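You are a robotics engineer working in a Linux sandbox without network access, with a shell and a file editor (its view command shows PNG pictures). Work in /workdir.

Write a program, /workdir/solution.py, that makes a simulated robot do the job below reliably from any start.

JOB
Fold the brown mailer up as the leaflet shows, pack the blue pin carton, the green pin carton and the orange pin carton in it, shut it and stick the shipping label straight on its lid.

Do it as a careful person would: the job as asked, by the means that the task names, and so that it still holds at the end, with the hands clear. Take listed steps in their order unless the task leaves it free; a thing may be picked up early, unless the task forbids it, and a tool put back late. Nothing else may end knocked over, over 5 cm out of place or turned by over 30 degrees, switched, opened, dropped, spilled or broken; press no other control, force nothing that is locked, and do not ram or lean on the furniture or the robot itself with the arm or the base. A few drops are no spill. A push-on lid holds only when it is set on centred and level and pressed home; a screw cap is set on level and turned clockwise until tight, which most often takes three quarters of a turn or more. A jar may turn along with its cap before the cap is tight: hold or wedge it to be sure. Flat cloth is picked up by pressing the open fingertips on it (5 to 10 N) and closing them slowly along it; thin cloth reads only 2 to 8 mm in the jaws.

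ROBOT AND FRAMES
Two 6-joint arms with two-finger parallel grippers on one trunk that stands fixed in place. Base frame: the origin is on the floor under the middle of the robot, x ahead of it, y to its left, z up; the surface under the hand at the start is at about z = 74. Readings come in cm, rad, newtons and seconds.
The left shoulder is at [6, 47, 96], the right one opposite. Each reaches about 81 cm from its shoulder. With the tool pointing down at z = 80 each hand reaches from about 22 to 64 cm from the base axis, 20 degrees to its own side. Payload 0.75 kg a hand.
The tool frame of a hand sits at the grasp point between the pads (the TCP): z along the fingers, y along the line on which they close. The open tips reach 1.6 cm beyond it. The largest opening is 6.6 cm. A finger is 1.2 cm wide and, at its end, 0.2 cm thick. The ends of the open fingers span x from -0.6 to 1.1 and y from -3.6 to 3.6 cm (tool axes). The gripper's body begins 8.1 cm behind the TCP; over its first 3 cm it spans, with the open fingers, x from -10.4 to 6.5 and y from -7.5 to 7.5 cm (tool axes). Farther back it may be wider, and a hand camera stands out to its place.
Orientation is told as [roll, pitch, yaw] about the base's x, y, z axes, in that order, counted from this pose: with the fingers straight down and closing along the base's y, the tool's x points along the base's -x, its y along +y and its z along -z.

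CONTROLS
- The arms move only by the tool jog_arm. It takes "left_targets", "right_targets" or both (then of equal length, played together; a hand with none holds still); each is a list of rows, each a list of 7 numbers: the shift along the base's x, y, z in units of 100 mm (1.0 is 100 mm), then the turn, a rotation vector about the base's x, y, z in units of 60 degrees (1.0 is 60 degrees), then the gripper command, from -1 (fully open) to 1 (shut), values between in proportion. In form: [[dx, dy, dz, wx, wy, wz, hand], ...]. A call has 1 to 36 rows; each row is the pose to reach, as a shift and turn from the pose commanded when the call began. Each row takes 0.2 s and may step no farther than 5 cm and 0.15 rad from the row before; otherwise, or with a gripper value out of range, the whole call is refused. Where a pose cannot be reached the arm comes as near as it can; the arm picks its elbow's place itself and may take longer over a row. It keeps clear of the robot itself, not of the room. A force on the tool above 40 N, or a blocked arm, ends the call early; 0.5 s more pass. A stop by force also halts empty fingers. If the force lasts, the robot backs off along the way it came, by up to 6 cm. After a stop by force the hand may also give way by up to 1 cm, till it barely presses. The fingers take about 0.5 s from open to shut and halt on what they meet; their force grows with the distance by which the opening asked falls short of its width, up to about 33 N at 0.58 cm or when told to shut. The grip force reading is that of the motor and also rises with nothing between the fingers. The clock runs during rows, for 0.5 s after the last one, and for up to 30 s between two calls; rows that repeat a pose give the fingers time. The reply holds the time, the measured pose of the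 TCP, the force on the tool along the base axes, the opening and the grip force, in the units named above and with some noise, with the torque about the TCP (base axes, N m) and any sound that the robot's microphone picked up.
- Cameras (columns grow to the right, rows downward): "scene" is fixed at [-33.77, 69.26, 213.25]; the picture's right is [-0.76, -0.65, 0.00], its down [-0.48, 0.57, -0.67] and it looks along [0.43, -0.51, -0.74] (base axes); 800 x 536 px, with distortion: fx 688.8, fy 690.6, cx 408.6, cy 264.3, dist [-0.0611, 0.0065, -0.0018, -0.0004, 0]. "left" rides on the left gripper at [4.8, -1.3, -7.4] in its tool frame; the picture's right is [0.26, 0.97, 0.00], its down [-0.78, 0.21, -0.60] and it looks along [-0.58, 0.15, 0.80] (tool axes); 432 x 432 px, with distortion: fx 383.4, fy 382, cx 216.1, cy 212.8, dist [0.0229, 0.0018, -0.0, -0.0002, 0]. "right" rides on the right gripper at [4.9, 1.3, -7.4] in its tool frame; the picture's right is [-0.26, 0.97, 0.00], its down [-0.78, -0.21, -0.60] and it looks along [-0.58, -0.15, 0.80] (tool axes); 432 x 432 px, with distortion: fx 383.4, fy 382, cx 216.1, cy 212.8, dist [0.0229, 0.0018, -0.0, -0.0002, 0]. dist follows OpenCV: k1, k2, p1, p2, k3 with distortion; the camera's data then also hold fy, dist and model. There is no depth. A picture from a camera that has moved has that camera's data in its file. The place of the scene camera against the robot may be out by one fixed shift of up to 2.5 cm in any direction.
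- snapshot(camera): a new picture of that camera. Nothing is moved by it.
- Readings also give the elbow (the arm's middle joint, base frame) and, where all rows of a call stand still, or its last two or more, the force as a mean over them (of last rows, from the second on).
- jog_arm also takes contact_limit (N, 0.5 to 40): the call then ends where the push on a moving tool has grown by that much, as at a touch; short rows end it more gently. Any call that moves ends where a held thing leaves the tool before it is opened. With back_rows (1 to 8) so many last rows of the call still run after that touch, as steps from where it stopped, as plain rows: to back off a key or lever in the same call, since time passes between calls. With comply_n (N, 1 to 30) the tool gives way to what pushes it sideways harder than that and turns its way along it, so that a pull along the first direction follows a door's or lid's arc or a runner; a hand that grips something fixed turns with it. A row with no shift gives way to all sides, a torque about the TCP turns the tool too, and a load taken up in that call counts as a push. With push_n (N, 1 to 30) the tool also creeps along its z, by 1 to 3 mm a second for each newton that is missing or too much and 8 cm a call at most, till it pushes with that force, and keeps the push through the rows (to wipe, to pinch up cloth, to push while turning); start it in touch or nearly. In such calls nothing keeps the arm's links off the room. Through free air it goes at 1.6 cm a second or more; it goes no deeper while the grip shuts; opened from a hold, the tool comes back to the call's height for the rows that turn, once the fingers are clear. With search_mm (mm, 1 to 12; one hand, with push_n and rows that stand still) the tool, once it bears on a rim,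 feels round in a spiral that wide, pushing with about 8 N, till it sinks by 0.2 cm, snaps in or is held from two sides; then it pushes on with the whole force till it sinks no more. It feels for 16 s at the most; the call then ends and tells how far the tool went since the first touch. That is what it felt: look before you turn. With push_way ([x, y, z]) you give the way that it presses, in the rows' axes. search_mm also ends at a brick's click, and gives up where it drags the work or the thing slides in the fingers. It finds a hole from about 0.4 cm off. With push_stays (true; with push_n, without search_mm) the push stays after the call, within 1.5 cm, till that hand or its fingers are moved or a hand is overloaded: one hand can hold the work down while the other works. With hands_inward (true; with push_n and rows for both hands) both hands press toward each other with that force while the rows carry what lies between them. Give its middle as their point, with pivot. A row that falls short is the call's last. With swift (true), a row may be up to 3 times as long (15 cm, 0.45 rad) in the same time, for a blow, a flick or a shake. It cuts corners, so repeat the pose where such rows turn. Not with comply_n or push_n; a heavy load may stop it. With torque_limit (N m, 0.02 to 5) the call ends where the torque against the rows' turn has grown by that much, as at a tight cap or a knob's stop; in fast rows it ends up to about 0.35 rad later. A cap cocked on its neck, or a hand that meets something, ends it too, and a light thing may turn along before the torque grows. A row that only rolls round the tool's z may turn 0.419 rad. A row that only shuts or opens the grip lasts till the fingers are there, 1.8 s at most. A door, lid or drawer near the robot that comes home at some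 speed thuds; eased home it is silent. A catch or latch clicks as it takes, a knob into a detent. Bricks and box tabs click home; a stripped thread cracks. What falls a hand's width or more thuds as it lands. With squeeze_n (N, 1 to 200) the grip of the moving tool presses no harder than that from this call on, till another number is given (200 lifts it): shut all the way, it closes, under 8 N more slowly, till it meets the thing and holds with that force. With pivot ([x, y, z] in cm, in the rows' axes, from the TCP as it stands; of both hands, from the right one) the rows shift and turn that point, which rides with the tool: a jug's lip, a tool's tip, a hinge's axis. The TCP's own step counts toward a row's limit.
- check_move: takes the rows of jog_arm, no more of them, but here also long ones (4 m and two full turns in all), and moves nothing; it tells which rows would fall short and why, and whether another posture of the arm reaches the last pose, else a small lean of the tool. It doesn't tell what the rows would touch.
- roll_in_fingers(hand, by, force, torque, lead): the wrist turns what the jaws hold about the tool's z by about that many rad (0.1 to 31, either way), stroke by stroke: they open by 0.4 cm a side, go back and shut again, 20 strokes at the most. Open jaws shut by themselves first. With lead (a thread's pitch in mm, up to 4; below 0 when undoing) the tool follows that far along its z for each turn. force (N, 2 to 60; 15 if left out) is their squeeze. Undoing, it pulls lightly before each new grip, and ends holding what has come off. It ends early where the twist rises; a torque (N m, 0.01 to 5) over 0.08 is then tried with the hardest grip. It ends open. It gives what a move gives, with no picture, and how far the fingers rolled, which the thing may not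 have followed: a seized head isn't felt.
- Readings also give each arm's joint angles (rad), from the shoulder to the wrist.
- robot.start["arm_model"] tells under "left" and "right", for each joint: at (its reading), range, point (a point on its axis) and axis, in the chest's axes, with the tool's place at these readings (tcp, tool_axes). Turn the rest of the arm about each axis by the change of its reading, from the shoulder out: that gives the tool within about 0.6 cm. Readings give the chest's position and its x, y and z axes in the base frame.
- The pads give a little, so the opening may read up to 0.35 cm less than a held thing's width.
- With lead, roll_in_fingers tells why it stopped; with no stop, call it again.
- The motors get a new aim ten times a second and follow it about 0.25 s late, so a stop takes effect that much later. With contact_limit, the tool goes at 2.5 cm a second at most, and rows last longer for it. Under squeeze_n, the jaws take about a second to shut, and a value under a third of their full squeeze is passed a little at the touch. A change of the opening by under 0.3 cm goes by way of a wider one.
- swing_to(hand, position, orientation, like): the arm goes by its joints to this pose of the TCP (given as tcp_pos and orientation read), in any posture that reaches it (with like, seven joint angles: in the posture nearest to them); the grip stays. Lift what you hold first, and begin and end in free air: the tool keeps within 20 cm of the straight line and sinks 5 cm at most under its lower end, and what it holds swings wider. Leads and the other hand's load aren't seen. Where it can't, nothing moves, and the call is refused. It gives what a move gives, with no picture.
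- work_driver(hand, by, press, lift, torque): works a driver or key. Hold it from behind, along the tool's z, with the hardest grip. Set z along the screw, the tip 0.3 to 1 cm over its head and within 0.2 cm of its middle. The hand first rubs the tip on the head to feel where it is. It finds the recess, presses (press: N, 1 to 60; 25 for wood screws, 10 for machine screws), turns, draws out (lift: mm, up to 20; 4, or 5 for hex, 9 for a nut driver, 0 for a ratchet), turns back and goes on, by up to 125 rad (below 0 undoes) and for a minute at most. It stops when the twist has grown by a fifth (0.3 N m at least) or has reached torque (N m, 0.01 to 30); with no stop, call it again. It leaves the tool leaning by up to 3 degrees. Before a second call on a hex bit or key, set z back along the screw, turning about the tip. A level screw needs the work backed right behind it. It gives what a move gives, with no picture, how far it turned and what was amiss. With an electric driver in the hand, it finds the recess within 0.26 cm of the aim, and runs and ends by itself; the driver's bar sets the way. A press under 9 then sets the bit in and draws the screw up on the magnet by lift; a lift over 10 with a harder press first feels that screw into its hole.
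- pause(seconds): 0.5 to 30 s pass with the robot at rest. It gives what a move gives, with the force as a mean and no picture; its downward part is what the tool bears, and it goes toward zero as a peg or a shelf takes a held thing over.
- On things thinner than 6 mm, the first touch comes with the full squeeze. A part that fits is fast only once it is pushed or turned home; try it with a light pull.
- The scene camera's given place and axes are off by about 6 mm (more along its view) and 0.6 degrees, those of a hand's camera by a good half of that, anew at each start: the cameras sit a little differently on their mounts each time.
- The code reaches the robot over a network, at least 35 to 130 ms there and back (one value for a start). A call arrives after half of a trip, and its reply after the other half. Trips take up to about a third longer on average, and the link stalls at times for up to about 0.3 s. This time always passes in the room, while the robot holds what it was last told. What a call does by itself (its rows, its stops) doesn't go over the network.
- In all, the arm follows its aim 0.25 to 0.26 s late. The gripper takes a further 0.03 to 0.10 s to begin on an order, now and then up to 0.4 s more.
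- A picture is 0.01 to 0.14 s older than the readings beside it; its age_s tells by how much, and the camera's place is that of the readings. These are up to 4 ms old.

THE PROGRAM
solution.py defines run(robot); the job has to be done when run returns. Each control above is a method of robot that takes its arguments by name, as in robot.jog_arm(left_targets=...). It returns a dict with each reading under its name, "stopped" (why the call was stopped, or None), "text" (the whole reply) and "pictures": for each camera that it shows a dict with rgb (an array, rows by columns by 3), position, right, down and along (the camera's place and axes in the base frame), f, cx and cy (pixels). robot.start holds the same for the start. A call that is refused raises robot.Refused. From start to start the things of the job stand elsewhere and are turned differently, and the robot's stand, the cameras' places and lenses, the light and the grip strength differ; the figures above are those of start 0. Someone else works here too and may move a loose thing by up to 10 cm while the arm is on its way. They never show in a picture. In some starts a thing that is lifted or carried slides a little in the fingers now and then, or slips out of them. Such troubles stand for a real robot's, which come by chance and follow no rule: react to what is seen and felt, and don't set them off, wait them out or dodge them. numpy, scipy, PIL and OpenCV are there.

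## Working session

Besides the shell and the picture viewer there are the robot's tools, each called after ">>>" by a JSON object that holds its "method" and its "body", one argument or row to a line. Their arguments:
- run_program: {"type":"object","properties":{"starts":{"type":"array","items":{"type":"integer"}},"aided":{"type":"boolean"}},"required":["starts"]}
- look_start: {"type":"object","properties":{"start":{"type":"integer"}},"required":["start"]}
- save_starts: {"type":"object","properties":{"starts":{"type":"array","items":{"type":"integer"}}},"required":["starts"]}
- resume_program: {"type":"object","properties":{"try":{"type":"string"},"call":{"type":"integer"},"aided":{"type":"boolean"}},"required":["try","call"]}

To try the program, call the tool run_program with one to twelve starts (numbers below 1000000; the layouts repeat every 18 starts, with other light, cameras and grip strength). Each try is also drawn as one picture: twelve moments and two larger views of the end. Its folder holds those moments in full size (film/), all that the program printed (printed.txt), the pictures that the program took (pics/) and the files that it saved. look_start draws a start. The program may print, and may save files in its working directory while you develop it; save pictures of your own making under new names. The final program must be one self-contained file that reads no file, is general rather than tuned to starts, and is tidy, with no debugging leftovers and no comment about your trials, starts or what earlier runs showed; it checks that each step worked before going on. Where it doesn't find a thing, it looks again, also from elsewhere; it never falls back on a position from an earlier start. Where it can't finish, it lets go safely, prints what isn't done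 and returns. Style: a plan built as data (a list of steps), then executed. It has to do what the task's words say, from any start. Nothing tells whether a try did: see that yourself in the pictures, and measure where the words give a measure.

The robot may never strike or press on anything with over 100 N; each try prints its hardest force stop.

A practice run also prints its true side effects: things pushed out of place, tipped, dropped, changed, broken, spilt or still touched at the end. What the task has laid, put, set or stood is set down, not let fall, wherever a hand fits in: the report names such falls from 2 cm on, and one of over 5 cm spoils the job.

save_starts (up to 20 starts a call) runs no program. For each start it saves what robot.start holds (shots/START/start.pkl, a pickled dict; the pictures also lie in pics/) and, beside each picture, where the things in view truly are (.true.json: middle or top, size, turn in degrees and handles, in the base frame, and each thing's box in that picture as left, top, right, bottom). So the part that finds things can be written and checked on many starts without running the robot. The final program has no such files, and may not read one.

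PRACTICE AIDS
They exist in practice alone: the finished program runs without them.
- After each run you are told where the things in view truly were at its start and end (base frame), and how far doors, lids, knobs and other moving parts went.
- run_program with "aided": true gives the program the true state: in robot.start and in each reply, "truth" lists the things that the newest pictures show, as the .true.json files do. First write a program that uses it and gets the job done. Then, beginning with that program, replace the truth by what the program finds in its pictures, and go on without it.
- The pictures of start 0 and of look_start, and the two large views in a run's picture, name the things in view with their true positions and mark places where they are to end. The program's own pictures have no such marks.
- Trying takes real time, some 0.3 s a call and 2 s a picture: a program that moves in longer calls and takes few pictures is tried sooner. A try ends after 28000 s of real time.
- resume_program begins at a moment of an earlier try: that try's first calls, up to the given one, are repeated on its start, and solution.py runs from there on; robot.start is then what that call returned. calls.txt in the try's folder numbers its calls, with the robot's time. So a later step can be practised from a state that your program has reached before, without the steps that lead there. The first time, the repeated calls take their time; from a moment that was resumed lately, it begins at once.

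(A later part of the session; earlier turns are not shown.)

```bash
cd /workdir; for s in 7 13 2; do echo "#### $s"; awk '/^== roll_side_/{p=1} /^== shift_tray_3/{p=0} p' runs/077_start$s/out.txt | sed -E 's/ [LR](fe|be|w)[=~]-?[0-9]+//g; s/ (lid|tuck)[=~]-?[0-9]+//g' | cut -c1-200 | head -62; done
```

```text
#### 7
== roll_side_right call 142 t 235.8
 .[143] roll_side:557 l: e[-0.3 -0.1 -0.2] F[-1.  2. 22.] w0.29 r: e[ 0.1 -0.  -0.1] F[ 4.  1. -0.] w1.01 | [42.1  1.3] y1 t0 front=83 back=81 Li~32 Ro=37 Ri=24
 .[144] roll_side:558 l: e[-0.3 -0.1 -0.2] F[-1.  2. 23.] w0.29 r: e[ 0.  -0.4 -0.2] F[-1. -2. -3.] w6.57 | [42.1  1.3] y1 t0 front=84 back~81 Li~32 Ro=90 Ri=25
 .[145] roll_side:560 l: e[-0.2 -0.1 -0.2] F[-2.  2. 22.] w0.29 r: e[ 0.4 -0.3 -0.1] F[-2. -4.  3.] w5.75 | [42.1  1.3] y1 t0 front=84 back~81 Li~32 Ro=91 Rt=10 Ri=56
 .[146] roll_side:560 l: e[-0.2 -0.1 -0.2] F[-2. -1. 21.] w0.29 r: e[ 0.2 -0.   0.1] F[-3. -5.  2.] w5.35 | [42.1  1.3] y1 t0 front=84 back=81 Li~32 Ro=90 Rt=12 Ri=85
 .[147] roll_side:560 l: e[-0.2 -0.1 -0.2] F[-1.  2. 23.] w0.29 r: e[-0.   0.1  0.2] F[-3. -4.  3.] w3.74 | [42.2  1.4] y2 t0 front=84 back=80 Li~32 Ro=90 Rt=10 Ri=119
 .[148] roll_side:560 l: e[-0.2 -0.1 -0.2] F[ 0. -1. 20.] w0.29 r: e[-0.4  0.3  0.3] F[-4. -5.  6.] w2.12 | [42.3  1.5] y2 t0 front=84 back=80 Li~32 Ro=90 Rt=21 Ri=132
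 .[149] roll_side:562 l: e[-0.2 -0.1 -0.2] F[ 0.  0. 20.] w0.29 r: e[-1.2  0.3 -0.5] F[-8. -5.  5.] w1.55 | [42.3  1.5] y2 t0 front=84 back=81 Li~32 Ro=90 Rt=36 Ri=128
 .[150] roll_side:563 l: e[-0.1 -0.1 -0.2] F[ 0. -0. 21.] w0.29 r: e[-1.3  0.1 -0.8] F[-8. -5. 28.] w0.84 | [42.4  1.5] y3 t0 front=84 back=81 Li~32 Ro=90 Rt=60 Ri=120
 .[151] roll_side:566 l: e[-0.1 -0.  -0.2] F[-0.  1. 21.] w0.29 r: e[-0.6  0.6 -0.3] F[ 2.  6. -4.] w2.5 | [42.4  1.5] y3 t0 front=84 back=81 Li~32 Ro=90 Rt=49 Ri=122
== lock_side_right call 151 t 254.1
 .[152] lock_side:586 l: e[-0.2 -0.  -0.2] F[-0. -1. 21.] w0.27 r: e[ 0.3 -0.3 -0.1] F[-1. -4.  5.] w3.57 | [42.2  1.4] y2 t0 front=84 back~81 Li~32 Ro=88 Rt=31 Ri=78
 .[153] bear_on:576 l: e[-0.2  0.  -0.2] F[ 1.  1. 23.] w0.25 r: e[-1.3  0.5 -1.7] F[ 6. -3. 18.] w5.73 | [42.   1.4] y1 t0 front=85 back=81 Li~32 Ro=88 Rt=62 Ri=79
 .[154] bear_on:576 l: e[-0.1  0.  -0.2] F[ 0. -0. 21.] w0.25 r: e[ 0.   0.  -0.3] F[ 8. -4. 24.] w5.25 | [42.   1.4] y1 t0 front=85 back=81 Li~32 Ro=88 Rt=72 Ri=78
 .[155] bear_on:576 l: e[-0.1  0.  -0.2] F[ 0.  0. 23.] w0.25 r: e[-0.   0.  -0.2] F[ 4. -4. 23.] w4.7 | [42.   1.4] y1 t0 front=85 back=81 Li~32 Ro=89 Rt=76 Ri=79
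 .[156] bear_on:576 l: e[-0.1  0.  -0.2] F[ 0.  1. 21.] w0.25 r: e[-0.  -0.  -0.2] F[ 4. -4. 22.] w4.18 | [42.   1.4] y1 t0 front=85 back=81 Li~32 Ro=89 Rt=77 Ri=81
 .[157] lock_side:589 l: e[-0.1 -0.  -0.2] F[ 1. -1. 21.] w0.25 r: e[-0.4  0.5  0.1] F[-3. -1.  1.] w2.44 | [42.   1.3] y1 t0 front=86 back=83 Li~32 Ro=89 Rt=57 Ri=108
 .[158] lock_side:592 l: e[-0.1 -0.  -0.3] F[ 1. -2. 20.] w0.25 r: e[-0.2 -0.  -0. ] F[-7. -5.  4.] w0.84 | [42.1  1.3] y1 t0 front=86 back=83 Li~32 Ro=90 Rt=60 Ri=119
 .[159] bear_on:576 l: e[-0.1 -0.  -0.3] F[ 0. -1. 20.] w0.25 r: e[-0.1 -0.1 -0.2] F[-1. -1. 28.] w0.92 | [42.1  1.3] y1 t0 front=85 back=83 Li~32 Ro=90 Rt=74 Ri=106
 .[160] bear_on:576 l: e[-0.1 -0.  -0.3] F[ 0. -2. 20.] w0.25 r: e[-0.1  0.  -0.1] F[-0. -2. 27.] w0.86 | [42.1  1.3] y1 t0 front=85 back=83 Li~32 Ro=90 Rt=75 Ri=105
 .[161] bear_on:576 l: e[-0.1 -0.  -0.3] F[ 0. -1. 20.] w0.25 r: e[ 0.  -0.1 -0.1] F[ 6.  5. 23.] w0.94 | [42.1  1.3] y1 t0 front=85 back=83 Li~32 Ro=90 Rt=76 Ri=104
 .[162] bear_on:576 l: e[-0.1 -0.  -0.3] F[ 1. -2. 21.] w0.25 r: e[-0.1  0.1 -0.2] F[ 1. -1. 27.] w0.86 | [42.1  1.3] y1 t0 front=85 back=83 Li~32 Ro=90 Rt=77 Ri=104
 .[163] bear_on:576 l: e[-0.1 -0.  -0.3] F[ 0.  0. 21.] w0.25 r: e[ 0.1 -0.1 -0.1] F[ 6.  8. 26.] w0.92 | [42.1  1.3] y1 t0 front=85 back=83 Li~32 Ro=90 Rt=78 Ri=103
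 .[164] bear_on:576 l: e[-0.1 -0.  -0.3] F[ 2. -2. 20.] w0.25 r: e[-0.1  0.2 -0.2] F[ 1.  1. 28.] w0.86 | [42.1  1.3] y1 t0 front=85 back=83 Li~32 Ro=90 Rt=79 Ri=101
   ! 165 ['heard: click, click']
 .[165] bear_on:576 l: e[-0.1 -0.  -0.3] F[-0. -1. 20.] w0.25 r: e[ 0.  -0.2 -0.3] F[ 6.  6. 25.] w1.01 | [42.1  1.3] y1 t0 front=85 back=83 Li~32 Ro=90 Rt=80 Ri=100
 .[166] lock_side:595 l: e[-0.2 -0.  -0.3] F[ 1. -1. 20.] w0.25 r: e[ 0.  -0.1 -0.2] F[ 1.  0. -3.] w3.02 | [42.1  1.3] y1 t0 front=85 back~83 Li~32 Ro=90 Rt=79 Ri=100
LOOK 12 [168] r ok=True flaw=0.006 m=115 sh=0.83 e[0.24 0.18] y-0.0 back=83+0 front=85-2
== roll_side_left call 204 t 363.7
 .[205] roll_side:557 l: e[ 0.   0.  -0.1] F[ 3. -1. -2.] w1.01 r: e[-0.1 -0.  -0.1] F[ 1. -0. 22.] w0.23 | [41.3 -1.8] y2 t0 front=85 back=91 Lo~83 Li=25 Ro=90 Rt=79 Ri=101
 .[206] roll_side:558 l: e[ 0.   0.5 -0.6] F[-1.  4. -2.] w6.55 r: e[-0.1 -0.1 -0.1] F[ 0.  1. 23.] w0.23 | [41.3 -1.8] y2 t0 front=85 back~91 Lo=90 Lt=5 Li=28 Ro=90 Rt=79 Ri=101
 .[207] roll_side:560 l: e[ 0.4  0.  -0. ] F[-2.  3.  2.] w5.78 r: e[-0.1 -0.1 -0.1] F[ 1.  1. 22.] w0.23 | [41.4 -1.9] y1 t0 front=85 back~91 Lo=90 Lt=10 Li=59 Ro=90 Rt=79 Ri=101
 .[208] roll_side:560 l: e[ 0.2 -0.1  0.1] F[-2.  3.  3.] w5.38 r: e[-0.1 -0.1 -0.1] F[-0.  1. 22.] w0.23 | [41.4 -1.9] y1 t0 front=85 back~91 Lo=90 Lt=12 Li=87 Ro=90 Rt=79 Ri=101
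 .[209] roll_side:560 l: e[ 0.  -0.1  0.2] F[-2.  4.  2.] w3.7 r: e[-0.1 -0.2 -0.1] F[-0. -1. 22.] w0.23 | [41.5 -1.9] y1 t0 front=85 back~91 Lo=90 Lt=9 Li=123 Ro=90 Rt=79 Ri=101
 .[210] roll_side:560 l: e[-0.4 -0.4  0.1] F[-6.  5.  6.] w2.08 r: e[-0.  -0.2 -0.1] F[ 0.  2. 21.] w0.23 | [41.5 -2. ] y1 t0 front=85 back~91 Lo=90 Lt=19 Li=137 Ro=90 Rt=79 Ri=101
 .[211] roll_side:562 l: e[-1.2 -0.5 -0.6] F[-5.  4.  3.] w1.66 r: e[-0.  -0.2 -0.1] F[ 0.  1. 21.] w0.23 | [41.5 -2. ] y0 t0 front=85 back~91 Lo=90 Lt=29 Li=133 Ro=90 Rt=79 Ri=101
 .[212] roll_side:563 l: e[-1.4 -0.3 -1.2] F[-6.  3. 24.] w0.84 r: e[-0.  -0.2 -0.1] F[ 1.  1. 22.] w0.23 | [41.6 -2. ] y0 t0 front=85 back~91 Lo=90 Lt=60 Li=120 Ro=90 Rt=79 Ri=101
 .[213] roll_side:566 l: e[-0.5 -0.6 -0.1] F[ 2. -6. -2.] w2.52 r: e[-0.  -0.2 -0.1] F[-0. -0. 23.] w0.25 | [41.6 -2. ] y0 t0 front=85 back~91 Lo=90 Lt=46 Li=125 Ro=90 Rt=79 Ri=101
== lock_side_left call 213 t 381.9
 .[214] lock_side:586 l: e[ 0.1  0.2 -0.1] F[-1.  3.  5.] w3.55 r: e[-0.  -0.2 -0.1] F[ 1.  1. 22.] w0.23 | [41.5 -2. ] y1 t0 front=85 back~91 Lo=86 Lt=31 Li=86 Ro=90 Rt=79 Ri=101
 .[215] bear_on:576 l: e[-0.2 -0.3 -0.5] F[ 5.  3. 21.] w4.64 r: e[-0.  -0.2 -0.1] F[-1.  1. 21.] w0.23 | [41.5 -2. ] y1 t0 front=85 back~91 Lo=88 Lt=62 Li=85 Ro=90 Rt=79 Ri=101
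 .[216] bear_on:576 l: e[-0.  -0.2 -0.6] F[ 8.  1. 18.] w4.26 r: e[-0.  -0.2 -0.1] F[-1. -0. 22.] w0.23 | [41.5 -2. ] y1 t0 front=85 back~91 Lo=89 Lt=95 Li=66 Ro=90 Rt=79 Ri=101
 .[217] bear_on:576 l: e[ 0.  -0.1 -0.2] F[ 2.  8. 25.] w3.82 r: e[-0.  -0.2 -0.1] F[ 2.  1. 19.] w0.23 | [41.5 -2. ] y1 t0 front=85 back~91 Lo=90 Lt=96 Li=66 Ro=90 Rt=79 Ri=101
 .[218] bear_on:576 l: e[-0.1  0.  -0.4] F[ 3.  5. 20.] w3.51 r: e[-0.  -0.2 -0.1] F[ 1. -0. 22.] w0.23 | [41.5 -2. ] y1 t0 front=86 back~91 Lo=89 Lt=96 Li=66 Ro=90 Rt=79 Ri=101
   ! 219 ['stopped in row 8 (left hand): the held thing left the tool; the commanded pose is now the measured one']
 .[220] lock_side:589 l: e[-0.5 -0.2 -0.4] F[-3.  3.  1.] w2.44 r: e[-0.1 -0.2 -0.2] F[-1. -0. 19.] w0.23 | [41.2 -1.8] y2 t0 front=86 back~91 Lo=90 Lt=71 Li=104 Ro=90 Rt=79 Ri=101
 .[221] lock_side:592 l: e[-0.4  0.  -0.4] F[-4.  5.  1.] w0.88 r: e[-0.1 -0.1 -0.2] F[ 0.  1. 18.] w0.23 | [41.3 -1.8] y2 t0 front=86 back~91 Lo=90 Lt=70 Li=110 Ro=90 Rt=79 Ri=101
 .[222] bear_on:576 l: e[-0.3  0.1 -0.4] F[ 5. -6. 18.] w0.94 r: e[-0.1 -0.1 -0.2] F[ 1.  0. 18.] w0.23 | [41.3 -1.8] y2 t0 front=86 back~91 Lo=90 Lt=70 Li=110 Ro=90 Rt=79 Ri=101
   ! 223 ['heard: click, click']
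 .[223] bear_on:576 l: e[-0.  -0.  -0.2] F[ 2. -0. 27.] w0.88 r: e[-0.1 -0.1 -0.2] F[ 0.  1. 17.] w0.23 | [41.3 -1.8] y2 t0 front=86 back~91 Lo=90 Lt=81 Li=99 Ro=90 Rt=79 Ri=101
 .[224] lock_side:595 l: e[-0.2  0.4 -0.8] F[ 0.  0. -2.] w2.98 r: e[-0.1 -0.1 -0.2] F[-1. -1. 19.] w0.23 | [41.3 -1.8] y2 t0 front=86 back~91 Lo=90 Lt=81 Li=99 Ro=90 Rt=79 Ri=101
LOOK 19 [226] l ok=True flaw=0.002 m=73 sh=0.73 e[0.23 0.03] y-0.3 back=91-1 front=86-4-5 Ri=101-4
   OVERRIDE front
#### 13
== roll_side_right call 117 t 206.1
 .[118] roll_side:557 l: e[-0.1 -0.  -0.1] F[ 1.  1. 24.] w0.2 r: e[-0.1 -0.1 -0.3] F[ 4.  2. -2.] w0.99 | [42.3  9.3] y1 t0 front=85 back=84 Li~32 Ro=40 Ri=22
 .[119] roll_side:558 l: e[-0.   0.  -0.1] F[ 0.  0. 26.] w0.2 r: e[ 0.5 -1.  -0.8] F[-2. -6. -3.] w6.53 | [42.4  9.4] y2 t0 front=85 back~84 Li~32 Ro=91 Rt=4 Ri=22
 .[120] roll_side:560 l: e[ 0.1  0.2 -0.1] F[-2.  2. 22.] w0.26 r: e[ 1.5 -1.1  0.1] F[-1. -6.  3.] w5.69 | [43. 10.] y5 t0 front=85 back~84 Li~32 Ro=92 Rt=12 Ri=50
 .[121] roll_side:560 l: e[ 0.1  0.2 -0.1] F[ 0.  1. 24.] w0.23 r: e[0.2 0.  0.3] F[-1. -3.  2.] w5.31 | [43. 10.] y5 t0 front=85 back~84 Li~32 Ro=90 Rt=12 Ri=90
 .[122] roll_side:560 l: e[ 0.1  0.3 -0.1] F[ 0.  2. 24.] w0.23 r: e[-0.   0.1  0.3] F[-3. -4.  3.] w3.76 | [43. 10.] y5 t0 front=85 back=83 Li~32 Ro=89 Rt=8 Ri=126
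 .[123] roll_side:560 l: e[ 0.2  0.3 -0.1] F[ 0.  0. 23.] w0.24 r: e[-0.4  0.3  0.3] F[-6. -7.  4.] w2.02 | [43.  10.1] y5 t0 front=85 back~83 Li~32 Ro=90 Rt=27 Ri=131
 .[124] roll_side:562 l: e[ 0.2  0.3 -0.1] F[ 1.  1. 22.] w0.24 r: e[-1.2  0.3 -0.5] F[-6. -8.  4.] w1.33 | [43.1 10.1] y5 t0 front=85 back~83 Li~32 Ro=90 Rt=42 Ri=128
 .[125] roll_side:563 l: e[ 0.2  0.3 -0.1] F[ 1.  1. 22.] w0.24 r: e[-1.6  0.3 -0.9] F[-7. -6. 28.] w0.84 | [43.1 10.1] y5 t0 front=85 back=83 Li~32 Ro=90 Rt=60 Ri=120
 .[126] roll_side:566 l: e[ 0.2  0.3 -0.1] F[-1.  1. 23.] w0.23 r: e[-0.7  0.7 -0.4] F[ 2.  9. -3.] w2.5 | [43. 10.] y5 t0 front=85 back=83 Li~32 Ro=90 Rt=49 Ri=124
== lock_side_right call 126 t 223.6
 .[127] lock_side:586 l: e[ 0.1  0.3 -0.1] F[ 1.  1. 23.] w0.21 r: e[ 0.3 -0.3 -0. ] F[-3. -6.  8.] w3.67 | [42.8  9.9] y3 t0 front=85 back~83 Li~32 Ro=86 Rt=30 Ri=92
 .[128] bear_on:576 l: e[ 0.1  0.3 -0.1] F[ 0.  2. 23.] w0.2 r: e[-0.2  0.2 -0.3] F[ 5. -4. 27.] w4.72 | [42.7  9.8] y3 t0 front=85 back~83 Li~32 Ro=87 Rt=66 Ri=73
 .[129] bear_on:576 l: e[ 0.1  0.3 -0.1] F[-0.  3. 24.] w0.2 r: e[-0.   0.2 -0.4] F[ 6. -2. 22.] w4.21 | [42.7  9.8] y3 t0 front=85 back~83 Li~32 Ro=89 Rt=85 Ri=68
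 .[130] bear_on:576 l: e[ 0.1  0.3 -0.1] F[-0.  2. 24.] w0.2 r: e[-0.   0.  -0.3] F[ 5. -4. 23.] w3.76 | [42.7  9.8] y3 t0 front=85 back=84 Li~32 Ro=89 Rt=92 Ri=64
 .[131] bear_on:576 l: e[ 0.1  0.3 -0.1] F[ 0.  1. 23.] w0.2 r: e[-0.   0.  -0.3] F[ 4. -4. 23.] w3.44 | [42.7  9.8] y3 t0 front=85 back=84 Li~32 Ro=89 Rt=93 Ri=71
   ! 132 ['stopped in row 9 (right hand): the held thing left the tool; the commanded pose is now the measured one']
 .[133] lock_side:589 l: e[ 0.1  0.3 -0.1] F[ 2. -2. 20.] w0.2 r: e[-0.4  0.2 -0.3] F[-3. -3.  2.] w2.38 | [42.5  9.7] y2 t0 front=86 back=85 Li~32 Ro=90 Rt=70 Ri=105
 .[134] lock_side:592 l: e[ 0.1  0.3 -0.1] F[ 2. -2. 20.] w0.2 r: e[-0.5 -0.1 -0.4] F[-3. -2.  4.] w0.89 | [42.5  9.6] y1 t0 front=85 back=85 Li~32 Ro=90 Rt=70 Ri=110
 .[135] bear_on:576 l: e[ 0.1  0.3 -0.1] F[ 3. -3. 19.] w0.2 r: e[-0.4 -0.1 -0.4] F[-0.  2. 25.] w0.94 | [42.5  9.7] y1 t0 front=85 back=85 Li~32 Ro=90 Rt=71 Ri=110
   ! 136 ['heard: click, click']
 .[136] bear_on:576 l: e[ 0.   0.3 -0.1] F[ 3. -2. 20.] w0.2 r: e[-0.1  0.  -0.2] F[-1. -2. 29.] w0.9 | [42.5  9.7] y1 t0 front=85 back=85 Li~32 Ro=90 Rt=80 Ri=100
 .[137] lock_side:595 l: e[ 0.   0.3 -0.1] F[ 3. -0. 20.] w0.2 r: e[ 0.1 -0.5 -1. ] F[ 1. -0. -2.] w2.98 | [42.5  9.7] y1 t0 front=85 back~85 Li~32 Ro=90 Rt=79 Ri=100
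LOOK 10 [139] r ok=True flaw=0.009 m=110 sh=0.85 e[0.09 0.17] y0.0 back=85-1 front=85-5-10
   OVERRIDE right front ear
   OVERRIDE front
== roll_side_left call 179 t 332.6
 .[180] roll_side:557 l: e[ 0.   0.1 -0.1] F[ 5. -1. -1.] w1.05 r: e[ 0.2 -0.  -0. ] F[ 2.  1. 19.] w0.2 | [41.7 -1.8] y-3 t0 front=87 back=91 Lo~83 Li=24 Ro=90 Rt=79 Ri=100
 .[181] roll_side:558 l: e[ 1.8  2.6 -0.5] F[ 0. 12. -3.] w6.48 r: e[ 0.5 -0.3  0.2] F[-2. -5. 26.] w0.23 | [42.4 -2.4] y-7 t4 front=87 back~91 Lo=71 Lt=-6 Li=-5 Ro=90 Rt=79 Ri=100
 .[182] roll_side:560 l: e[0.4 0.6 0. ] F[-2.  4.  2.] w5.97 r: e[ 0.4 -0.5 -0.2] F[-0. -1. 19.] w0.2 | [42.  -2.4] y-4 t0 front=87 back~91 Lo=90 Lt=15 Li=43 Ro=90 Rt=79 Ri=100
 .[183] roll_side:560 l: e[0.2 0.  0.3] F[-1.  3.  3.] w5.38 r: e[ 0.4 -0.4 -0.2] F[-1. -1. 19.] w0.2 | [42.  -2.4] y-4 t0 front=87 back~91 Lo=90 Lt=18 Li=76 Ro=90 Rt=79 Ri=100
 .[184] roll_side:560 l: e[-0.  -0.1  0.2] F[-4.  3.  3.] w3.74 r: e[ 0.4 -0.4 -0.2] F[-0. -0. 18.] w0.2 | [42.  -2.4] y-4 t0 front=87 back~91 Lo=86 Lt=15 Li=117 Ro=90 Rt=79 Ri=100
 .[185] roll_side:560 l: e[-0.5 -0.5  0.3] F[-4.  4.  5.] w1.91 r: e[ 0.4 -0.5 -0.2] F[ 1. -1. 17.] w0.2 | [42.1 -2.4] y-4 t0 front=87 back~91 Lo=90 Lt=18 Li=137 Ro=90 Rt=79 Ri=100
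 .[186] roll_side:562 l: e[-1.1 -0.6 -0.3] F[-5.  4.  4.] w1.6 r: e[ 0.4 -0.4 -0.2] F[ 0. -0. 18.] w0.2 | [42.1 -2.4] y-4 t0 front=87 back~91 Lo=90 Lt=24 Li=136 Ro=90 Rt=79 Ri=100
 .[187] roll_side:563 l: e[-1.5 -0.4 -1. ] F[-6.  0. 25.] w0.81 r: e[ 0.4 -0.4 -0.2] F[ 1. -0. 18.] w0.2 | [42.1 -2.4] y-4 t0 front=87 back~91 Lo=90 Lt=60 Li=120 Ro=90 Rt=79 Ri=100
 .[188] roll_side:566 l: e[-0.6 -0.8 -0.3] F[ 3. -7. -4.] w2.48 r: e[ 0.4 -0.4 -0.2] F[-1. -1. 19.] w0.2 | [42.1 -2.4] y-4 t0 front=87 back~91 Lo=90 Lt=47 Li=125 Ro=90 Rt=79 Ri=100
== lock_side_left call 188 t 350.7
 .[189] lock_side:586 l: e[ 0.   0.3 -0.2] F[-2.  3.  3.] w3.61 r: e[ 0.4 -0.4 -0.2] F[ 0. -1. 18.] w0.2 | [42.  -2.3] y-4 t0 front=87 back~91 Lo=81 Lt=32 Li=84 Ro=90 Rt=79 Ri=100
 .[190] bear_on:576 l: e[-0.7 -0.4 -0.8] F[ 7.  2. 21.] w4.67 r: e[ 0.4 -0.4 -0.2] F[ 0. -1. 18.] w0.2 | [42.  -2.3] y-4 t0 front=87 back~91 Lo=84 Lt=30 Li=100 Ro=90 Rt=79 Ri=100
 .[191] bear_on:576 l: e[ 0.  -0.1 -0.2] F[10.  1. 20.] w4.12 r: e[ 0.4 -0.4 -0.2] F[-0. -2. 19.] w0.2 | [42.  -2.3] y-4 t0 front=87 back~91 Lo=86 Lt=30 Li=106 Ro=90 Rt=79 Ri=100
 .[192] bear_on:576 l: e[-0.  -0.1 -0.3] F[ 6.  4. 21.] w3.7 r: e[ 0.4 -0.4 -0.2] F[ 0. -2. 18.] w0.2 | [42.  -2.3] y-4 t0 front=87 back~91 Lo=87 Lt=37 Li=104 Ro=90 Rt=79 Ri=100
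 .[193] bear_on:576 l: e[-0.  -0.  -0.2] F[ 6.  2. 21.] w3.34 r: e[ 0.4 -0.4 -0.2] F[-1. -2. 19.] w0.2 | [42.  -2.3] y-4 t0 front=87 back~91 Lo=87 Lt=42 Li=103 Ro=90 Rt=79 Ri=100
 .[194] lock_side:589 l: e[-0.4 -1.7  1.9] F[-7.  2. 16.] w2.56 r: e[ 0.6 -0.4 -0.2] F[ 3.  1. 14.] w0.2 | [42.2 -2.5] y-5 t0 front=89 back~91 Lo=89 Lt=9 Li=115 Ro=90 Rt~79 Ri=100
 .[195] lock_side:592 l: e[-0.3 -0.6  0.7] F[-6.  3.  8.] w1.12 r: e[ 0.5 -0.4 -0.2] F[ 2.  1. 16.] w0.2 | [42.2 -2.5] y-5 t0 front=88 back~91 Lo=90 Lt=38 Li=130 Ro=90 Rt=79 Ri=100
 .[196] bear_on:576 l: e[-0.2 -0.5  0.3] F[ 1. -2. 25.] w0.94 r: e[ 0.5 -0.4 -0.2] F[ 1.  1. 16.] w0.2 | [42.2 -2.5] y-5 t0 front=88 back~91 Lo=90 Lt=54 Li=123 Ro=90 Rt=79 Ri=100
 .[197] bear_on:576 l: e[-0.  -0.  -0.1] F[ 0.  2. 25.] w0.84 r: e[ 0.5 -0.4 -0.2] F[ 2.  0. 16.] w0.2 | [42.2 -2.5] y-5 t0 front=88 back~91 Lo=90 Lt=60 Li=120 Ro=90 Rt=79 Ri=100
 .[198] bear_on:576 l: e[0. 0. 0.] F[ 6. -6. 24.] w0.92 r: e[ 0.5 -0.4 -0.2] F[ 1.  1. 16.] w0.2 | [42.2 -2.5] y-5 t0 front=88 back~91 Lo=90 Lt=60 Li=120 Ro=90 Rt=79 Ri=100
 .[199] bear_on:576 l: e[-0.1 -0.1 -0.2] F[-0.  0. 27.] w0.82 r: e[ 0.5 -0.4 -0.2] F[ 2.  0. 16.] w0.2 | [42.2 -2.5] y-5 t0 front=88 back~91 Lo=90 Lt=60 Li=119 Ro=90 Rt=79 Ri=100
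 .[200] bear_on:576 l: e[ 0.   0.1 -0. ] F[ 5. -5. 28.] w0.89 r: e[ 0.5 -0.4 -0.2] F[ 2.  1. 16.] w0.2 | [42.2 -2.5] y-5 t0 front=88 back~91 Lo=90 Lt=61 Li=119 Ro=90 Rt=79 Ri=100
 .[201] bear_on:576 l: e[-0.1 -0.2 -0.2] F[ 2. -1. 28.] w0.82 r: e[ 0.5 -0.4 -0.2] F[ 1.  0. 15.] w0.2 | [42.2 -2.5] y-5 t0 front=88 back~91 Lo=90 Lt=61 Li=119 Ro=90 Rt=79 Ri=100
 .[202] bear_on:576 l: e[ 0.1  0.2 -0. ] F[ 6. -4. 28.] w0.96 r: e[ 0.5 -0.4 -0.2] F[ 1.  0. 16.] w0.2 | [42.2 -2.5] y-5 t0 front=88 back~91 Lo=90 Lt=61 Li=119 Ro=90 Rt=79 Ri=100
 .[203] lock_side:595 l: e[ 0.   0.2 -0.4] F[ 0. -0. -2.] w2.97 r: e[ 0.5 -0.4 -0.2] F[ 1.  0. 17.] w0.2 | [42.1 -2.4] y-5 t0 front=88 back~91 Lo~90 Lt=34 Li=77 Ro=90 Rt=79 Ri=100
lock_side: the left wall has not clicked home
 .[204] recover:804 l: e[-0.  -0.  -0.1] F[ 2. -4. -1.] w5.47 r: e[ 0.5 -0.4 -0.2] F[ 2.  0. 17.] w0.2 | [42.1 -2.4] y-5 t0 front=88 back~91 Lo=51 Lt=34 Li=77 Ro=90 Rt=79 Ri=100
 .[205] recover:805 l: e[ 0.   0.1 -0.3] F[ 1. -0. -2.] w5.47 r: e[ 0.5 -0.4 -0.2] F[ 1.  0. 17.] w0.2 | [42.1 -2.4] y-5 t0 front=88 back=91 Lo~51 Lt~34 Li~77 Ro=90 Rt=79 Ri=100
 .[206] lock_side:586 l: e[1.8 1.  2.3] F[-8. 16. 26.] w3.31 r: e[ 0.6 -0.6 -0.3] F[ 2. -0. 18.] w0.23 | [42.6 -3. ] y-8 t0 front=87 back~91 Lo=49 Lt=58 Li=61 Ro=90 Rt~79 Ri=100
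   ! 207 ['stopped in row 4 (left hand): the force on the tool passed its limit at 42 N (the readings are from after the stop); the commanded pose is now the measured one']
 .[207] bear_on:576 l: e[0. 0. 0.] F[-2.  1.  5.] w3.55 | [42.7 -3.1] y-7 t0 front=87 back~91 Lo=49 Lt=53 Li=66 Ro=90 Rt~79 Ri=100
lock_side: the arms were stopped: stopped in row 4 (left hand): the force on the tool passed its limit at 42 N (the readings are from after the stop); the commanded pose is now the measured one
 .[208] recover:804 l: e[ 0.  -0.2  1. ] F[-2.  4.  6.] w5.98 | [42.8 -3.1] y-7 t0 front=87 back~91 Lo=48 Lt=52 Li=67 Ro=90 Rt=79 Ri=100
 .[209] recover:805 l: e[-0.2 -0.3  0.2] F[ 3. -2. -3.] w6.04 | [42.8 -3.1] y-7 t0 front=87 back=91 Lo~48 Lt=37 Li=72 Ro=90 Rt=79 Ri=100
 .[210] lock_side:586 l: e[1.8 0.9 2. ] F[-5. 16. 21.] w3.39 | [43.6 -4. ] y-9 t0 front=88 back~91 Lo=46 Lt=74 Li=44 Ro=90 Rt=79 Ri=100
#### 2
== roll_side_right call 139 t 227.0
 .[140] roll_side:557 l: e[-0.   0.  -0.1] F[-0.  0. 22.] w0.24 r: e[-0.1  0.1 -0.3] F[ 4.  2. -4.] w0.99 | [43.  12.1] y1 t0 front=86 back=83 Li~33 Ro=38 Ri=25
 .[141] roll_side:558 l: e[-0.   0.  -0.1] F[ 0. -1. 22.] w0.24 r: e[ 0.1 -0.3 -0.1] F[-2. -3. -1.] w6.57 | [43.  12.1] y1 t0 front=86 back~83 Li~33 Ro=90 Rt=3 Ri=28
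 .[142] roll_side:560 l: e[-0.   0.  -0.1] F[ 1. -0. 24.] w0.24 r: e[ 0.4 -0.3  0.2] F[-2. -5.  3.] w5.73 | [43.  12.1] y1 t0 front=86 back~83 Li~33 Ro=90 Rt=10 Ri=55
 .[143] roll_side:560 l: e[-0.   0.  -0.1] F[-0. -2. 22.] w0.24 r: e[ 0.3 -0.1  0.2] F[-3. -5.  3.] w5.37 | [43.  12.1] y1 t0 front=86 back=83 Li~33 Ro=90 Rt=13 Ri=83
 .[144] roll_side:560 l: e[-0.   0.1 -0.1] F[ 0.  1. 20.] w0.24 r: e[0.1 0.1 0.3] F[-3. -6.  1.] w3.84 | [43.2 12.2] y2 t0 front=86 back=83 Li~33 Ro=90 Rt=9 Ri=119
 .[145] roll_side:560 l: e[ 0.   0.1 -0.1] F[ 1. -0. 19.] w0.27 r: e[-0.1  0.3  0.4] F[-1. -1.  3.] w2.04 | [43.4 12.4] y3 t0 front=86 back=83 Li~33 Ro=90 Rt=20 Ri=134
 .[146] roll_side:562 l: e[ 0.   0.1 -0.1] F[ 1. -1. 19.] w0.24 r: e[-1.   0.3 -0.4] F[-6. -7.  5.] w1.41 | [43.4 12.4] y3 t0 front=86 back~83 Li~33 Ro=90 Rt=36 Ri=130
 .[147] roll_side:563 l: e[ 0.1  0.1 -0.1] F[ 2. -0. 19.] w0.24 r: e[-1.3  0.1 -0.6] F[-8. -9. 30.] w0.81 | [43.4 12.4] y3 t0 front=86 back=83 Li~33 Ro=90 Rt=60 Ri=120
 .[148] roll_side:566 l: e[ 0.   0.1 -0.1] F[-1. -1. 22.] w0.27 r: e[-0.9  0.4 -0.5] F[-1.  4. -4.] w2.52 | [43.4 12.4] y3 t0 front=85 back~83 Li~33 Ro=90 Rt=50 Ri=124
== lock_side_right call 148 t 244.8
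 .[149] lock_side:586 l: e[-0.   0.1 -0.1] F[ 1. -0. 19.] w0.24 r: e[ 0.3 -0.2 -0.1] F[-2. -5.  5.] w3.6 | [43.2 12.3] y2 t0 front=86 back~83 Li~33 Ro=88 Rt=31 Ri=80
 .[150] bear_on:576 l: e[-0.   0.2 -0.2] F[ 0. -0. 21.] w0.21 r: e[-1.4  0.4 -1.7] F[ 7. -1. 20.] w5.7 | [42.8 12.1] y0 t0 front=86 back~83 Li~33 Ro=87 Rt=70 Ri=72
 .[151] bear_on:576 l: e[-0.   0.2 -0.2] F[-1. -1. 20.] w0.21 r: e[-0.   0.  -0.3] F[10.  0. 24.] w5.22 | [42.8 12.1] y0 t0 front=86 back~83 Li~33 Ro=88 Rt=80 Ri=69
 .[152] bear_on:576 l: e[-0.   0.2 -0.2] F[ 1.  0. 20.] w0.21 r: e[-0.   0.1 -0.3] F[ 5. -2. 22.] w4.74 | [42.8 12.1] y0 t0 front=86 back~83 Li~33 Ro=89 Rt=92 Ri=67
 .[153] bear_on:576 l: e[-0.   0.2 -0.2] F[-1. -0. 21.] w0.21 r: e[-0.  -0.  -0.2] F[ 5. -2. 21.] w4.23 | [42.8 12.1] y0 t0 front=86 back=84 Li~33 Ro=89 Rt=92 Ri=70
   ! 154 ['stopped in row 9 (right hand): the held thing left the tool; the commanded pose is now the measured one']
 .[155] lock_side:589 l: e[-0.1  0.1 -0.2] F[-0.  0. 19.] w0.24 r: e[-0.5  0.3 -0. ] F[-4. -4.  2.] w2.46 | [43.  12.1] y1 t0 front=86 back=84 Li~33 Ro=89 Rt=65 Ri=102
 .[156] lock_side:592 l: e[-0.1  0.1 -0.2] F[ 0.  0. 18.] w0.24 r: e[-0.3 -0.1 -0.1] F[-4. -4.  4.] w0.87 | [43.  12.1] y1 t0 front=86 back=84 Li~33 Ro=90 Rt=68 Ri=112
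 .[157] bear_on:576 l: e[-0.1  0.1 -0.2] F[ 0. -1. 18.] w0.24 r: e[-0.3 -0.2 -0.1] F[ 1.  3. 22.] w0.96 | [43.  12.1] y1 t0 front=86 back=84 Li~33 Ro=90 Rt=68 Ri=112
 .[158] bear_on:576 l: e[-0.1  0.1 -0.2] F[ 2.  0. 19.] w0.24 r: e[-0.  -0.  -0.1] F[-1. -2. 26.] w0.87 | [43.  12.1] y1 t0 front=86 back=84 Li~33 Ro=90 Rt=76 Ri=104
   ! 159 ['heard: click, click']
 .[159] bear_on:576 l: e[-0.1  0.1 -0.2] F[ 1. -1. 20.] w0.24 r: e[ 0.  -0.1 -0.1] F[ 5.  7. 27.] w0.96 | [43.  12.1] y1 t0 front=86 back=84 Li~33 Ro=90 Rt=81 Ri=99
 .[160] lock_side:595 l: e[-0.1  0.1 -0.2] F[ 1. -1. 20.] w0.24 r: e[ 0.1 -0.4 -0.7] F[-1. -0. -1.] w2.97 | [43.  12.1] y1 t0 front=86 back~84 Li~33 Ro=90 Rt=80 Ri=99
LOOK 12 [162] r ok=True flaw=0.000 m=112 sh=0.81 e[-0.51  0.31] y0.3 back=84-0 front=86-2
== roll_side_left call 201 t 351.4
 .[202] roll_side:557 l: e[-0. -0. -0.] F[ 3. -1. -1.] w0.99 r: e[ 0.1 -0.1 -0.1] F[ 1.  1. 26.] w0.21 | [42.5 -2.3] y-2 t0 front=87 back=91 Lo~84 Li=24 Ro=90 Rt=80 Ri=99
 .[203] roll_side:558 l: e[ 0.2  0.9 -0.8] F[-2.  4. -5.] w6.51 r: e[ 0.2 -0.1 -0.1] F[ 2.  2. 23.] w0.21 | [42.6 -2.3] y-3 t0 front=87 back~91 Lo=90 Lt=5 Li=23 Ro=90 Rt=80 Ri=99
 .[204] roll_side:560 l: e[0.5 0.3 0.1] F[-2.  4.  4.] w5.7 r: e[ 0.2 -0.2 -0.1] F[-1.  1. 23.] w0.21 | [42.8 -2.5] y-4 t0 front=87 back~91 Lo=90 Lt=11 Li=58 Ro=90 Rt=80 Ri=99
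 .[205] roll_side:560 l: e[0.2 0.  0.2] F[-2.  3.  3.] w5.4 r: e[ 0.2 -0.2 -0.1] F[-1.  2. 24.] w0.21 | [42.8 -2.5] y-4 t0 front=87 back~91 Lo=90 Lt=12 Li=86 Ro=90 Rt=80 Ri=99
 .[206] roll_side:560 l: e[0.1 0.  0.2] F[-2.  4.  2.] w3.48 r: e[ 0.2 -0.2 -0.1] F[-0. -0. 24.] w0.21 | [42.8 -2.6] y-4 t0 front=87 back~91 Lo=90 Lt=9 Li=126 Ro=90 Rt=80 Ri=99
   ! 207 ['stopped in row 2 (left hand): the held thing left the tool; the commanded pose is now the measured one']
 .[208] roll_side:560 l: e[-0.3 -0.2  0.2] F[-5.  5.  6.] w2.1 r: e[ 0.3 -0.2 -0.1] F[ 2.  3. 14.] w0.21 | [43.  -2.6] y-4 t0 front=87 back~91 Lo=90 Lt=18 Li=137 Ro=90 Rt=80 Ri=99
 .[209] roll_side:562 l: e[-1.1 -0.3 -0.6] F[-6.  5.  4.] w1.62 r: e[ 0.3 -0.2 -0.2] F[ 2.  1. 16.] w0.21 | [43.  -2.6] y-4 t0 front=87 back~91 Lo=90 Lt=30 Li=133 Ro=90 Rt=80 Ri=99
 .[210] roll_side:563 l: e[-1.4 -0.1 -0.9] F[-8.  6. 27.] w0.84 r: e[ 0.4 -0.2 -0.2] F[ 4.  2. 15.] w0.21 | [43.  -2.6] y-4 t0 front=87 back~91 Lo=90 Lt=60 Li=120 Ro=90 Rt=80 Ri=99
 .[211] roll_side:566 l: e[-0.5 -0.6 -0.4] F[ 2. -7. -3.] w2.49 r: e[ 0.3 -0.2 -0.2] F[ 2.  2. 17.] w0.24 | [43.1 -2.7] y-5 t0 front=86 back~91 Lo=90 Lt=47 Li=125 Ro=90 Rt=80 Ri=99
== lock_side_left call 211 t 370.4
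 .[212] lock_side:586 l: e[ 0.3  0.3 -0.1] F[-2.  5.  6.] w3.57 r: e[ 0.2 -0.3 -0.2] F[ 3.  2. 17.] w0.21 | [42.9 -2.6] y-4 t0 front=86 back~91 Lo=86 Lt=32 Li=91 Ro=90 Rt=80 Ri=99
 .[213] bear_on:576 l: e[-1.7 -0.6 -1.7] F[ 6. -1. 18.] w5.85 r: e[ 0.1 -0.3 -0.2] F[ 2.  1. 18.] w0.21 | [42.7 -2.5] y-3 t0 front=86 back~91 Lo=85 Lt=40 Li=92 Ro=90 Rt=80 Ri=99
 .[214] bear_on:576 l: e[ 0.  -0.  -0.2] F[ 8.  4. 24.] w5.34 r: e[ 0.1 -0.3 -0.2] F[ 2.  2. 18.] w0.21 | [42.7 -2.5] y-2 t0 front=86 back~91 Lo=86 Lt=40 Li=96 Ro=90 Rt=80 Ri=99
 .[215] bear_on:576 l: e[-0.1 -0.1 -0.3] F[ 6.  1. 21.] w4.86 r: e[ 0.1 -0.3 -0.2] F[ 1.  1. 18.] w0.21 | [42.6 -2.5] y-2 t0 front=86 back~91 Lo=87 Lt=47 Li=93 Ro=90 Rt=80 Ri=99
 .[216] bear_on:576 l: e[-0.1 -0.  -0.4] F[ 7.  0. 18.] w4.47 r: e[ 0.1 -0.3 -0.2] F[ 1. -0. 18.] w0.21 | [42.6 -2.5] y-2 t0 front=86 back~91 Lo=87 Lt=51 Li=94 Ro=90 Rt=80 Ri=99
   ! 217 ['stopped in row 9 (left hand): the held thing left the tool; the commanded pose is now the measured one']
 .[218] lock_side:589 l: e[-0.2 -0.2 -0.2] F[-4.  2.  1.] w2.46 r: e[ 0.1 -0.2 -0.2] F[ 2.  4. 17.] w0.24 | [42.7 -2.5] y-3 t0 front=85 back~91 Lo=90 Lt=45 Li=125 Ro=90 Rt=80 Ri=99
 .[219] lock_side:592 l: e[-0.4  0.2 -0.3] F[-6.  7.  5.] w0.9 r: e[ 0.1 -0.1 -0.2] F[ 2.  3. 17.] w0.24 | [42.6 -2.4] y-3 t0 front=85 back~91 Lo=90 Lt=54 Li=124 Ro=90 Rt=80 Ri=99
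 .[220] bear_on:576 l: e[-0.3  0.2 -0.5] F[-4.  1. 29.] w0.9 r: e[ 0.1 -0.1 -0.3] F[ 2.  3. 16.] w0.24 | [42.6 -2.4] y-3 t0 front=85 back~91 Lo=90 Lt=60 Li=120 Ro=90 Rt=80 Ri=99
 .[221] bear_on:576 l: e[-0.1 -0.  -0.1] F[-4.  2. 29.] w0.84 r: e[ 0.1 -0.1 -0.3] F[ 4.  3. 17.] w0.24 | [42.6 -2.4] y-3 t0 front=85 back~91 Lo=90 Lt=61 Li=119 Ro=90 Rt=80 Ri=99
 .[222] bear_on:576 l: e[ 0.1  0.  -0.2] F[ 2. -5. 26.] w0.93 r: e[ 0.1 -0.1 -0.3] F[ 2.  4. 17.] w0.24 | [42.6 -2.4] y-3 t0 front=85 back~91 Lo=90 Lt=61 Li=119 Ro=90 Rt=80 Ri=99
 .[223] bear_on:576 l: e[-0.1 -0.1 -0.2] F[-2.  0. 30.] w0.84 r: e[ 0.1 -0.1 -0.3] F[ 3.  4. 16.] w0.24 | [42.6 -2.4] y-3 t0 front=85 back~91 Lo=90 Lt=62 Li=118 Ro=90 Rt=80 Ri=99
 .[224] bear_on:576 l: e[ 0.   0.  -0.4] F[ 3. -7. 28.] w0.9 r: e[ 0.1 -0.1 -0.3] F[ 2.  2. 17.] w0.24 | [42.6 -2.4] y-3 t0 front=85 back~91 Lo=90 Lt=62 Li=117 Ro=90 Rt=80 Ri=99
 .[225] bear_on:576 l: e[-0.1 -0.2 -0.2] F[-2. -0. 32.] w0.84 r: e[ 0.1 -0.1 -0.3] F[ 4.  4. 16.] w0.24 | [42.6 -2.4] y-3 t0 front=85 back~91 Lo=90 Lt=63 Li=116 Ro=90 Rt=80 Ri=99
 .[226] bear_on:576 l: e[ 0.1  0.2 -0.4] F[ 5. -8. 26.] w1.02 r: e[ 0.1 -0.1 -0.3] F[ 2.  2. 19.] w0.24 | [42.6 -2.4] y-3 t0 front=85 back~91 Lo=90 Lt=67 Li=113 Ro=90 Rt=80 Ri=99
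 .[227] lock_side:595 l: e[ 0.5  0.8 -0.8] F[ 0.  1. -2.] w3.0 r: e[ 0.  -0.1 -0.2] F[ 2.  3. 17.] w0.24 | [42.5 -2.3] y-2 t0 front=85 back~91 Lo~90 Lt=34 Li=78 Ro=90 Rt=80 Ri=99
lock_side: the left wall has not clicked home
 .[228] recover:804 l: e[ 0.5  0.5 -0.3] F[ 2. -3.  0.] w5.52 r: e[ 0.  -0.1 -0.2] F[ 3.  3. 18.] w0.24 | [42.5 -2.3] y-2 t0 front=85 back~91 Lo=52 Lt=34 Li=78 Ro=90 Rt=80 Ri=99
 .[229] recover:805 l: e[ 0.3  0.6 -0.7] F[ 0. -0. -2.] w5.52 r: e[ 0.  -0.1 -0.2] F[ 2.  3. 18.] w0.24 | [42.5 -2.3] y-2 t0 front=85 back=91 Lo~52 Lt~34 Li=78 Ro=90 Rt=80 Ri=99
 .[230] lock_side:586 l: e[2.6 1.4 2.5] F[-9. 16. 29.] w3.09 r: e[ 0.2 -0.5 -0.3] F[ 1.  0. 19.] w0.27 | [43.1 -3.1] y-6 t0 front=85 back~91 Lo=52 Lt=69 Li=47 Ro=90 Rt~80 Ri=99
   ! 231 ['stopped in row 4 (left hand): the force on the tool passed its limit at 40 N (the readings are from after the stop); the commanded pose is now the measured one']
 .[231] bear_on:576 l: e[0. 0. 0.] F[ 0. -0.  1.] w3.12 | [43.2 -3.1] y-6 t0 front=85 back~91 Lo=52 Lt=76 Li=38 Ro=90 Rt~80 Ri=99
lock_side: the arms were stopped: stopped in row 4 (left hand): the force on the tool passed its limit at 40 N (the readings are from after the stop); the commanded pose is now the measured one
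 .[232] recover:804 l: e[ 0.1 -0.2  0.9] F[-5.  4. 10.] w5.43 | [43.3 -3.1] y-5 t0 front=85 back~91 Lo=50 Lt=69 Li=47 Ro=90 Rt=80 Ri=99
 .[233] recover:805 l: e[ 0.1  0.1 -0.5] F[ 2. -1. -3.] w5.61 | [43.3 -3. ] y-4 t0 front=86 back=91 Lo~50 Lt=51 Li=49 Ro=90 Rt=80 Ri=99
```

```bash
cd /workdir; ls runs/077_start7 runs/077_start7/film | head -40; cat dev/kin.py | head -60; ls start0/pics
```

```text
runs/077_start7:
calls.txt
film
film.png
looks.pkl
marks.pkl
out.txt
pics
printed.txt
solution.py

runs/077_start7/film:
00_0s.png
01_22s.png
02_54s.png
03_75s.png
04_99s.png
05_129s.png
06_185s.png
07_241s.png
08_300s.png
09_372s.png
10_488s.png
11_601s.png
import itertools
import re
from collections import namedtuple
from functools import cached_property

import numpy as np
import cv2
from scipy.spatial.transform import Rotation as Rot

HANDS = ('left', 'right')
SIDE = {'left': 1.0, 'right': -1.0}
OTHER = {'left': 'right', 'right': 'left'}
TABLE = 74.0
DOWN = np.diag([-1.0, 1.0, -1.0])
LINK_TO_TOOL = np.array([[0.0, 0, 1], [0, 1, 0], [-1, 0, 0]])
Q_LOW = np.array([-3.054, -1.815, 0.035, -3.054, -1.832, -3.054])
Q_HIGH = np.array([3.054, 1.221, 3.106, 3.054, 2.199, 3.054])
UPPER, BEND, FORE, WRIST = np.hypot(6, 30), np.arctan2(6, 30), 30.0, 19.97


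def cos(degrees):
    return np.cos(np.radians(degrees))


def sin(degrees):
    return np.sin(np.radians(degrees))


def rx(a):
    c, s = np.cos(a), np.sin(a)
    return np.array([[1, 0, 0], [0, c, -s], [0, s, c]])


def ry(a):
    c, s = np.cos(a), np.sin(a)
    return np.array([[c, 0, s], [0, 1, 0], [-s, 0, c]])


def rz(a):
    c, s = np.cos(a), np.sin(a)
    return np.array([[c, -s, 0], [s, c, 0], [0, 0, 1]])


def turn(w):
    return cv2.Rodrigues(np.asarray(w, float))[0]


def rotvec(R):
    return Rot.from_matrix(R).as_rotvec()


def unit(v):
    v = np.asarray(v, float)
    return v / np.linalg.norm(v)


def pose(p, R=np.eye(3)):
    T = np.eye(4)
    T[:3, :3], T[:3, 3] = R, p
    return T
000_left.json
000_left.png
000_right.json
000_right.png
000_scene.json
000_scene.png
```

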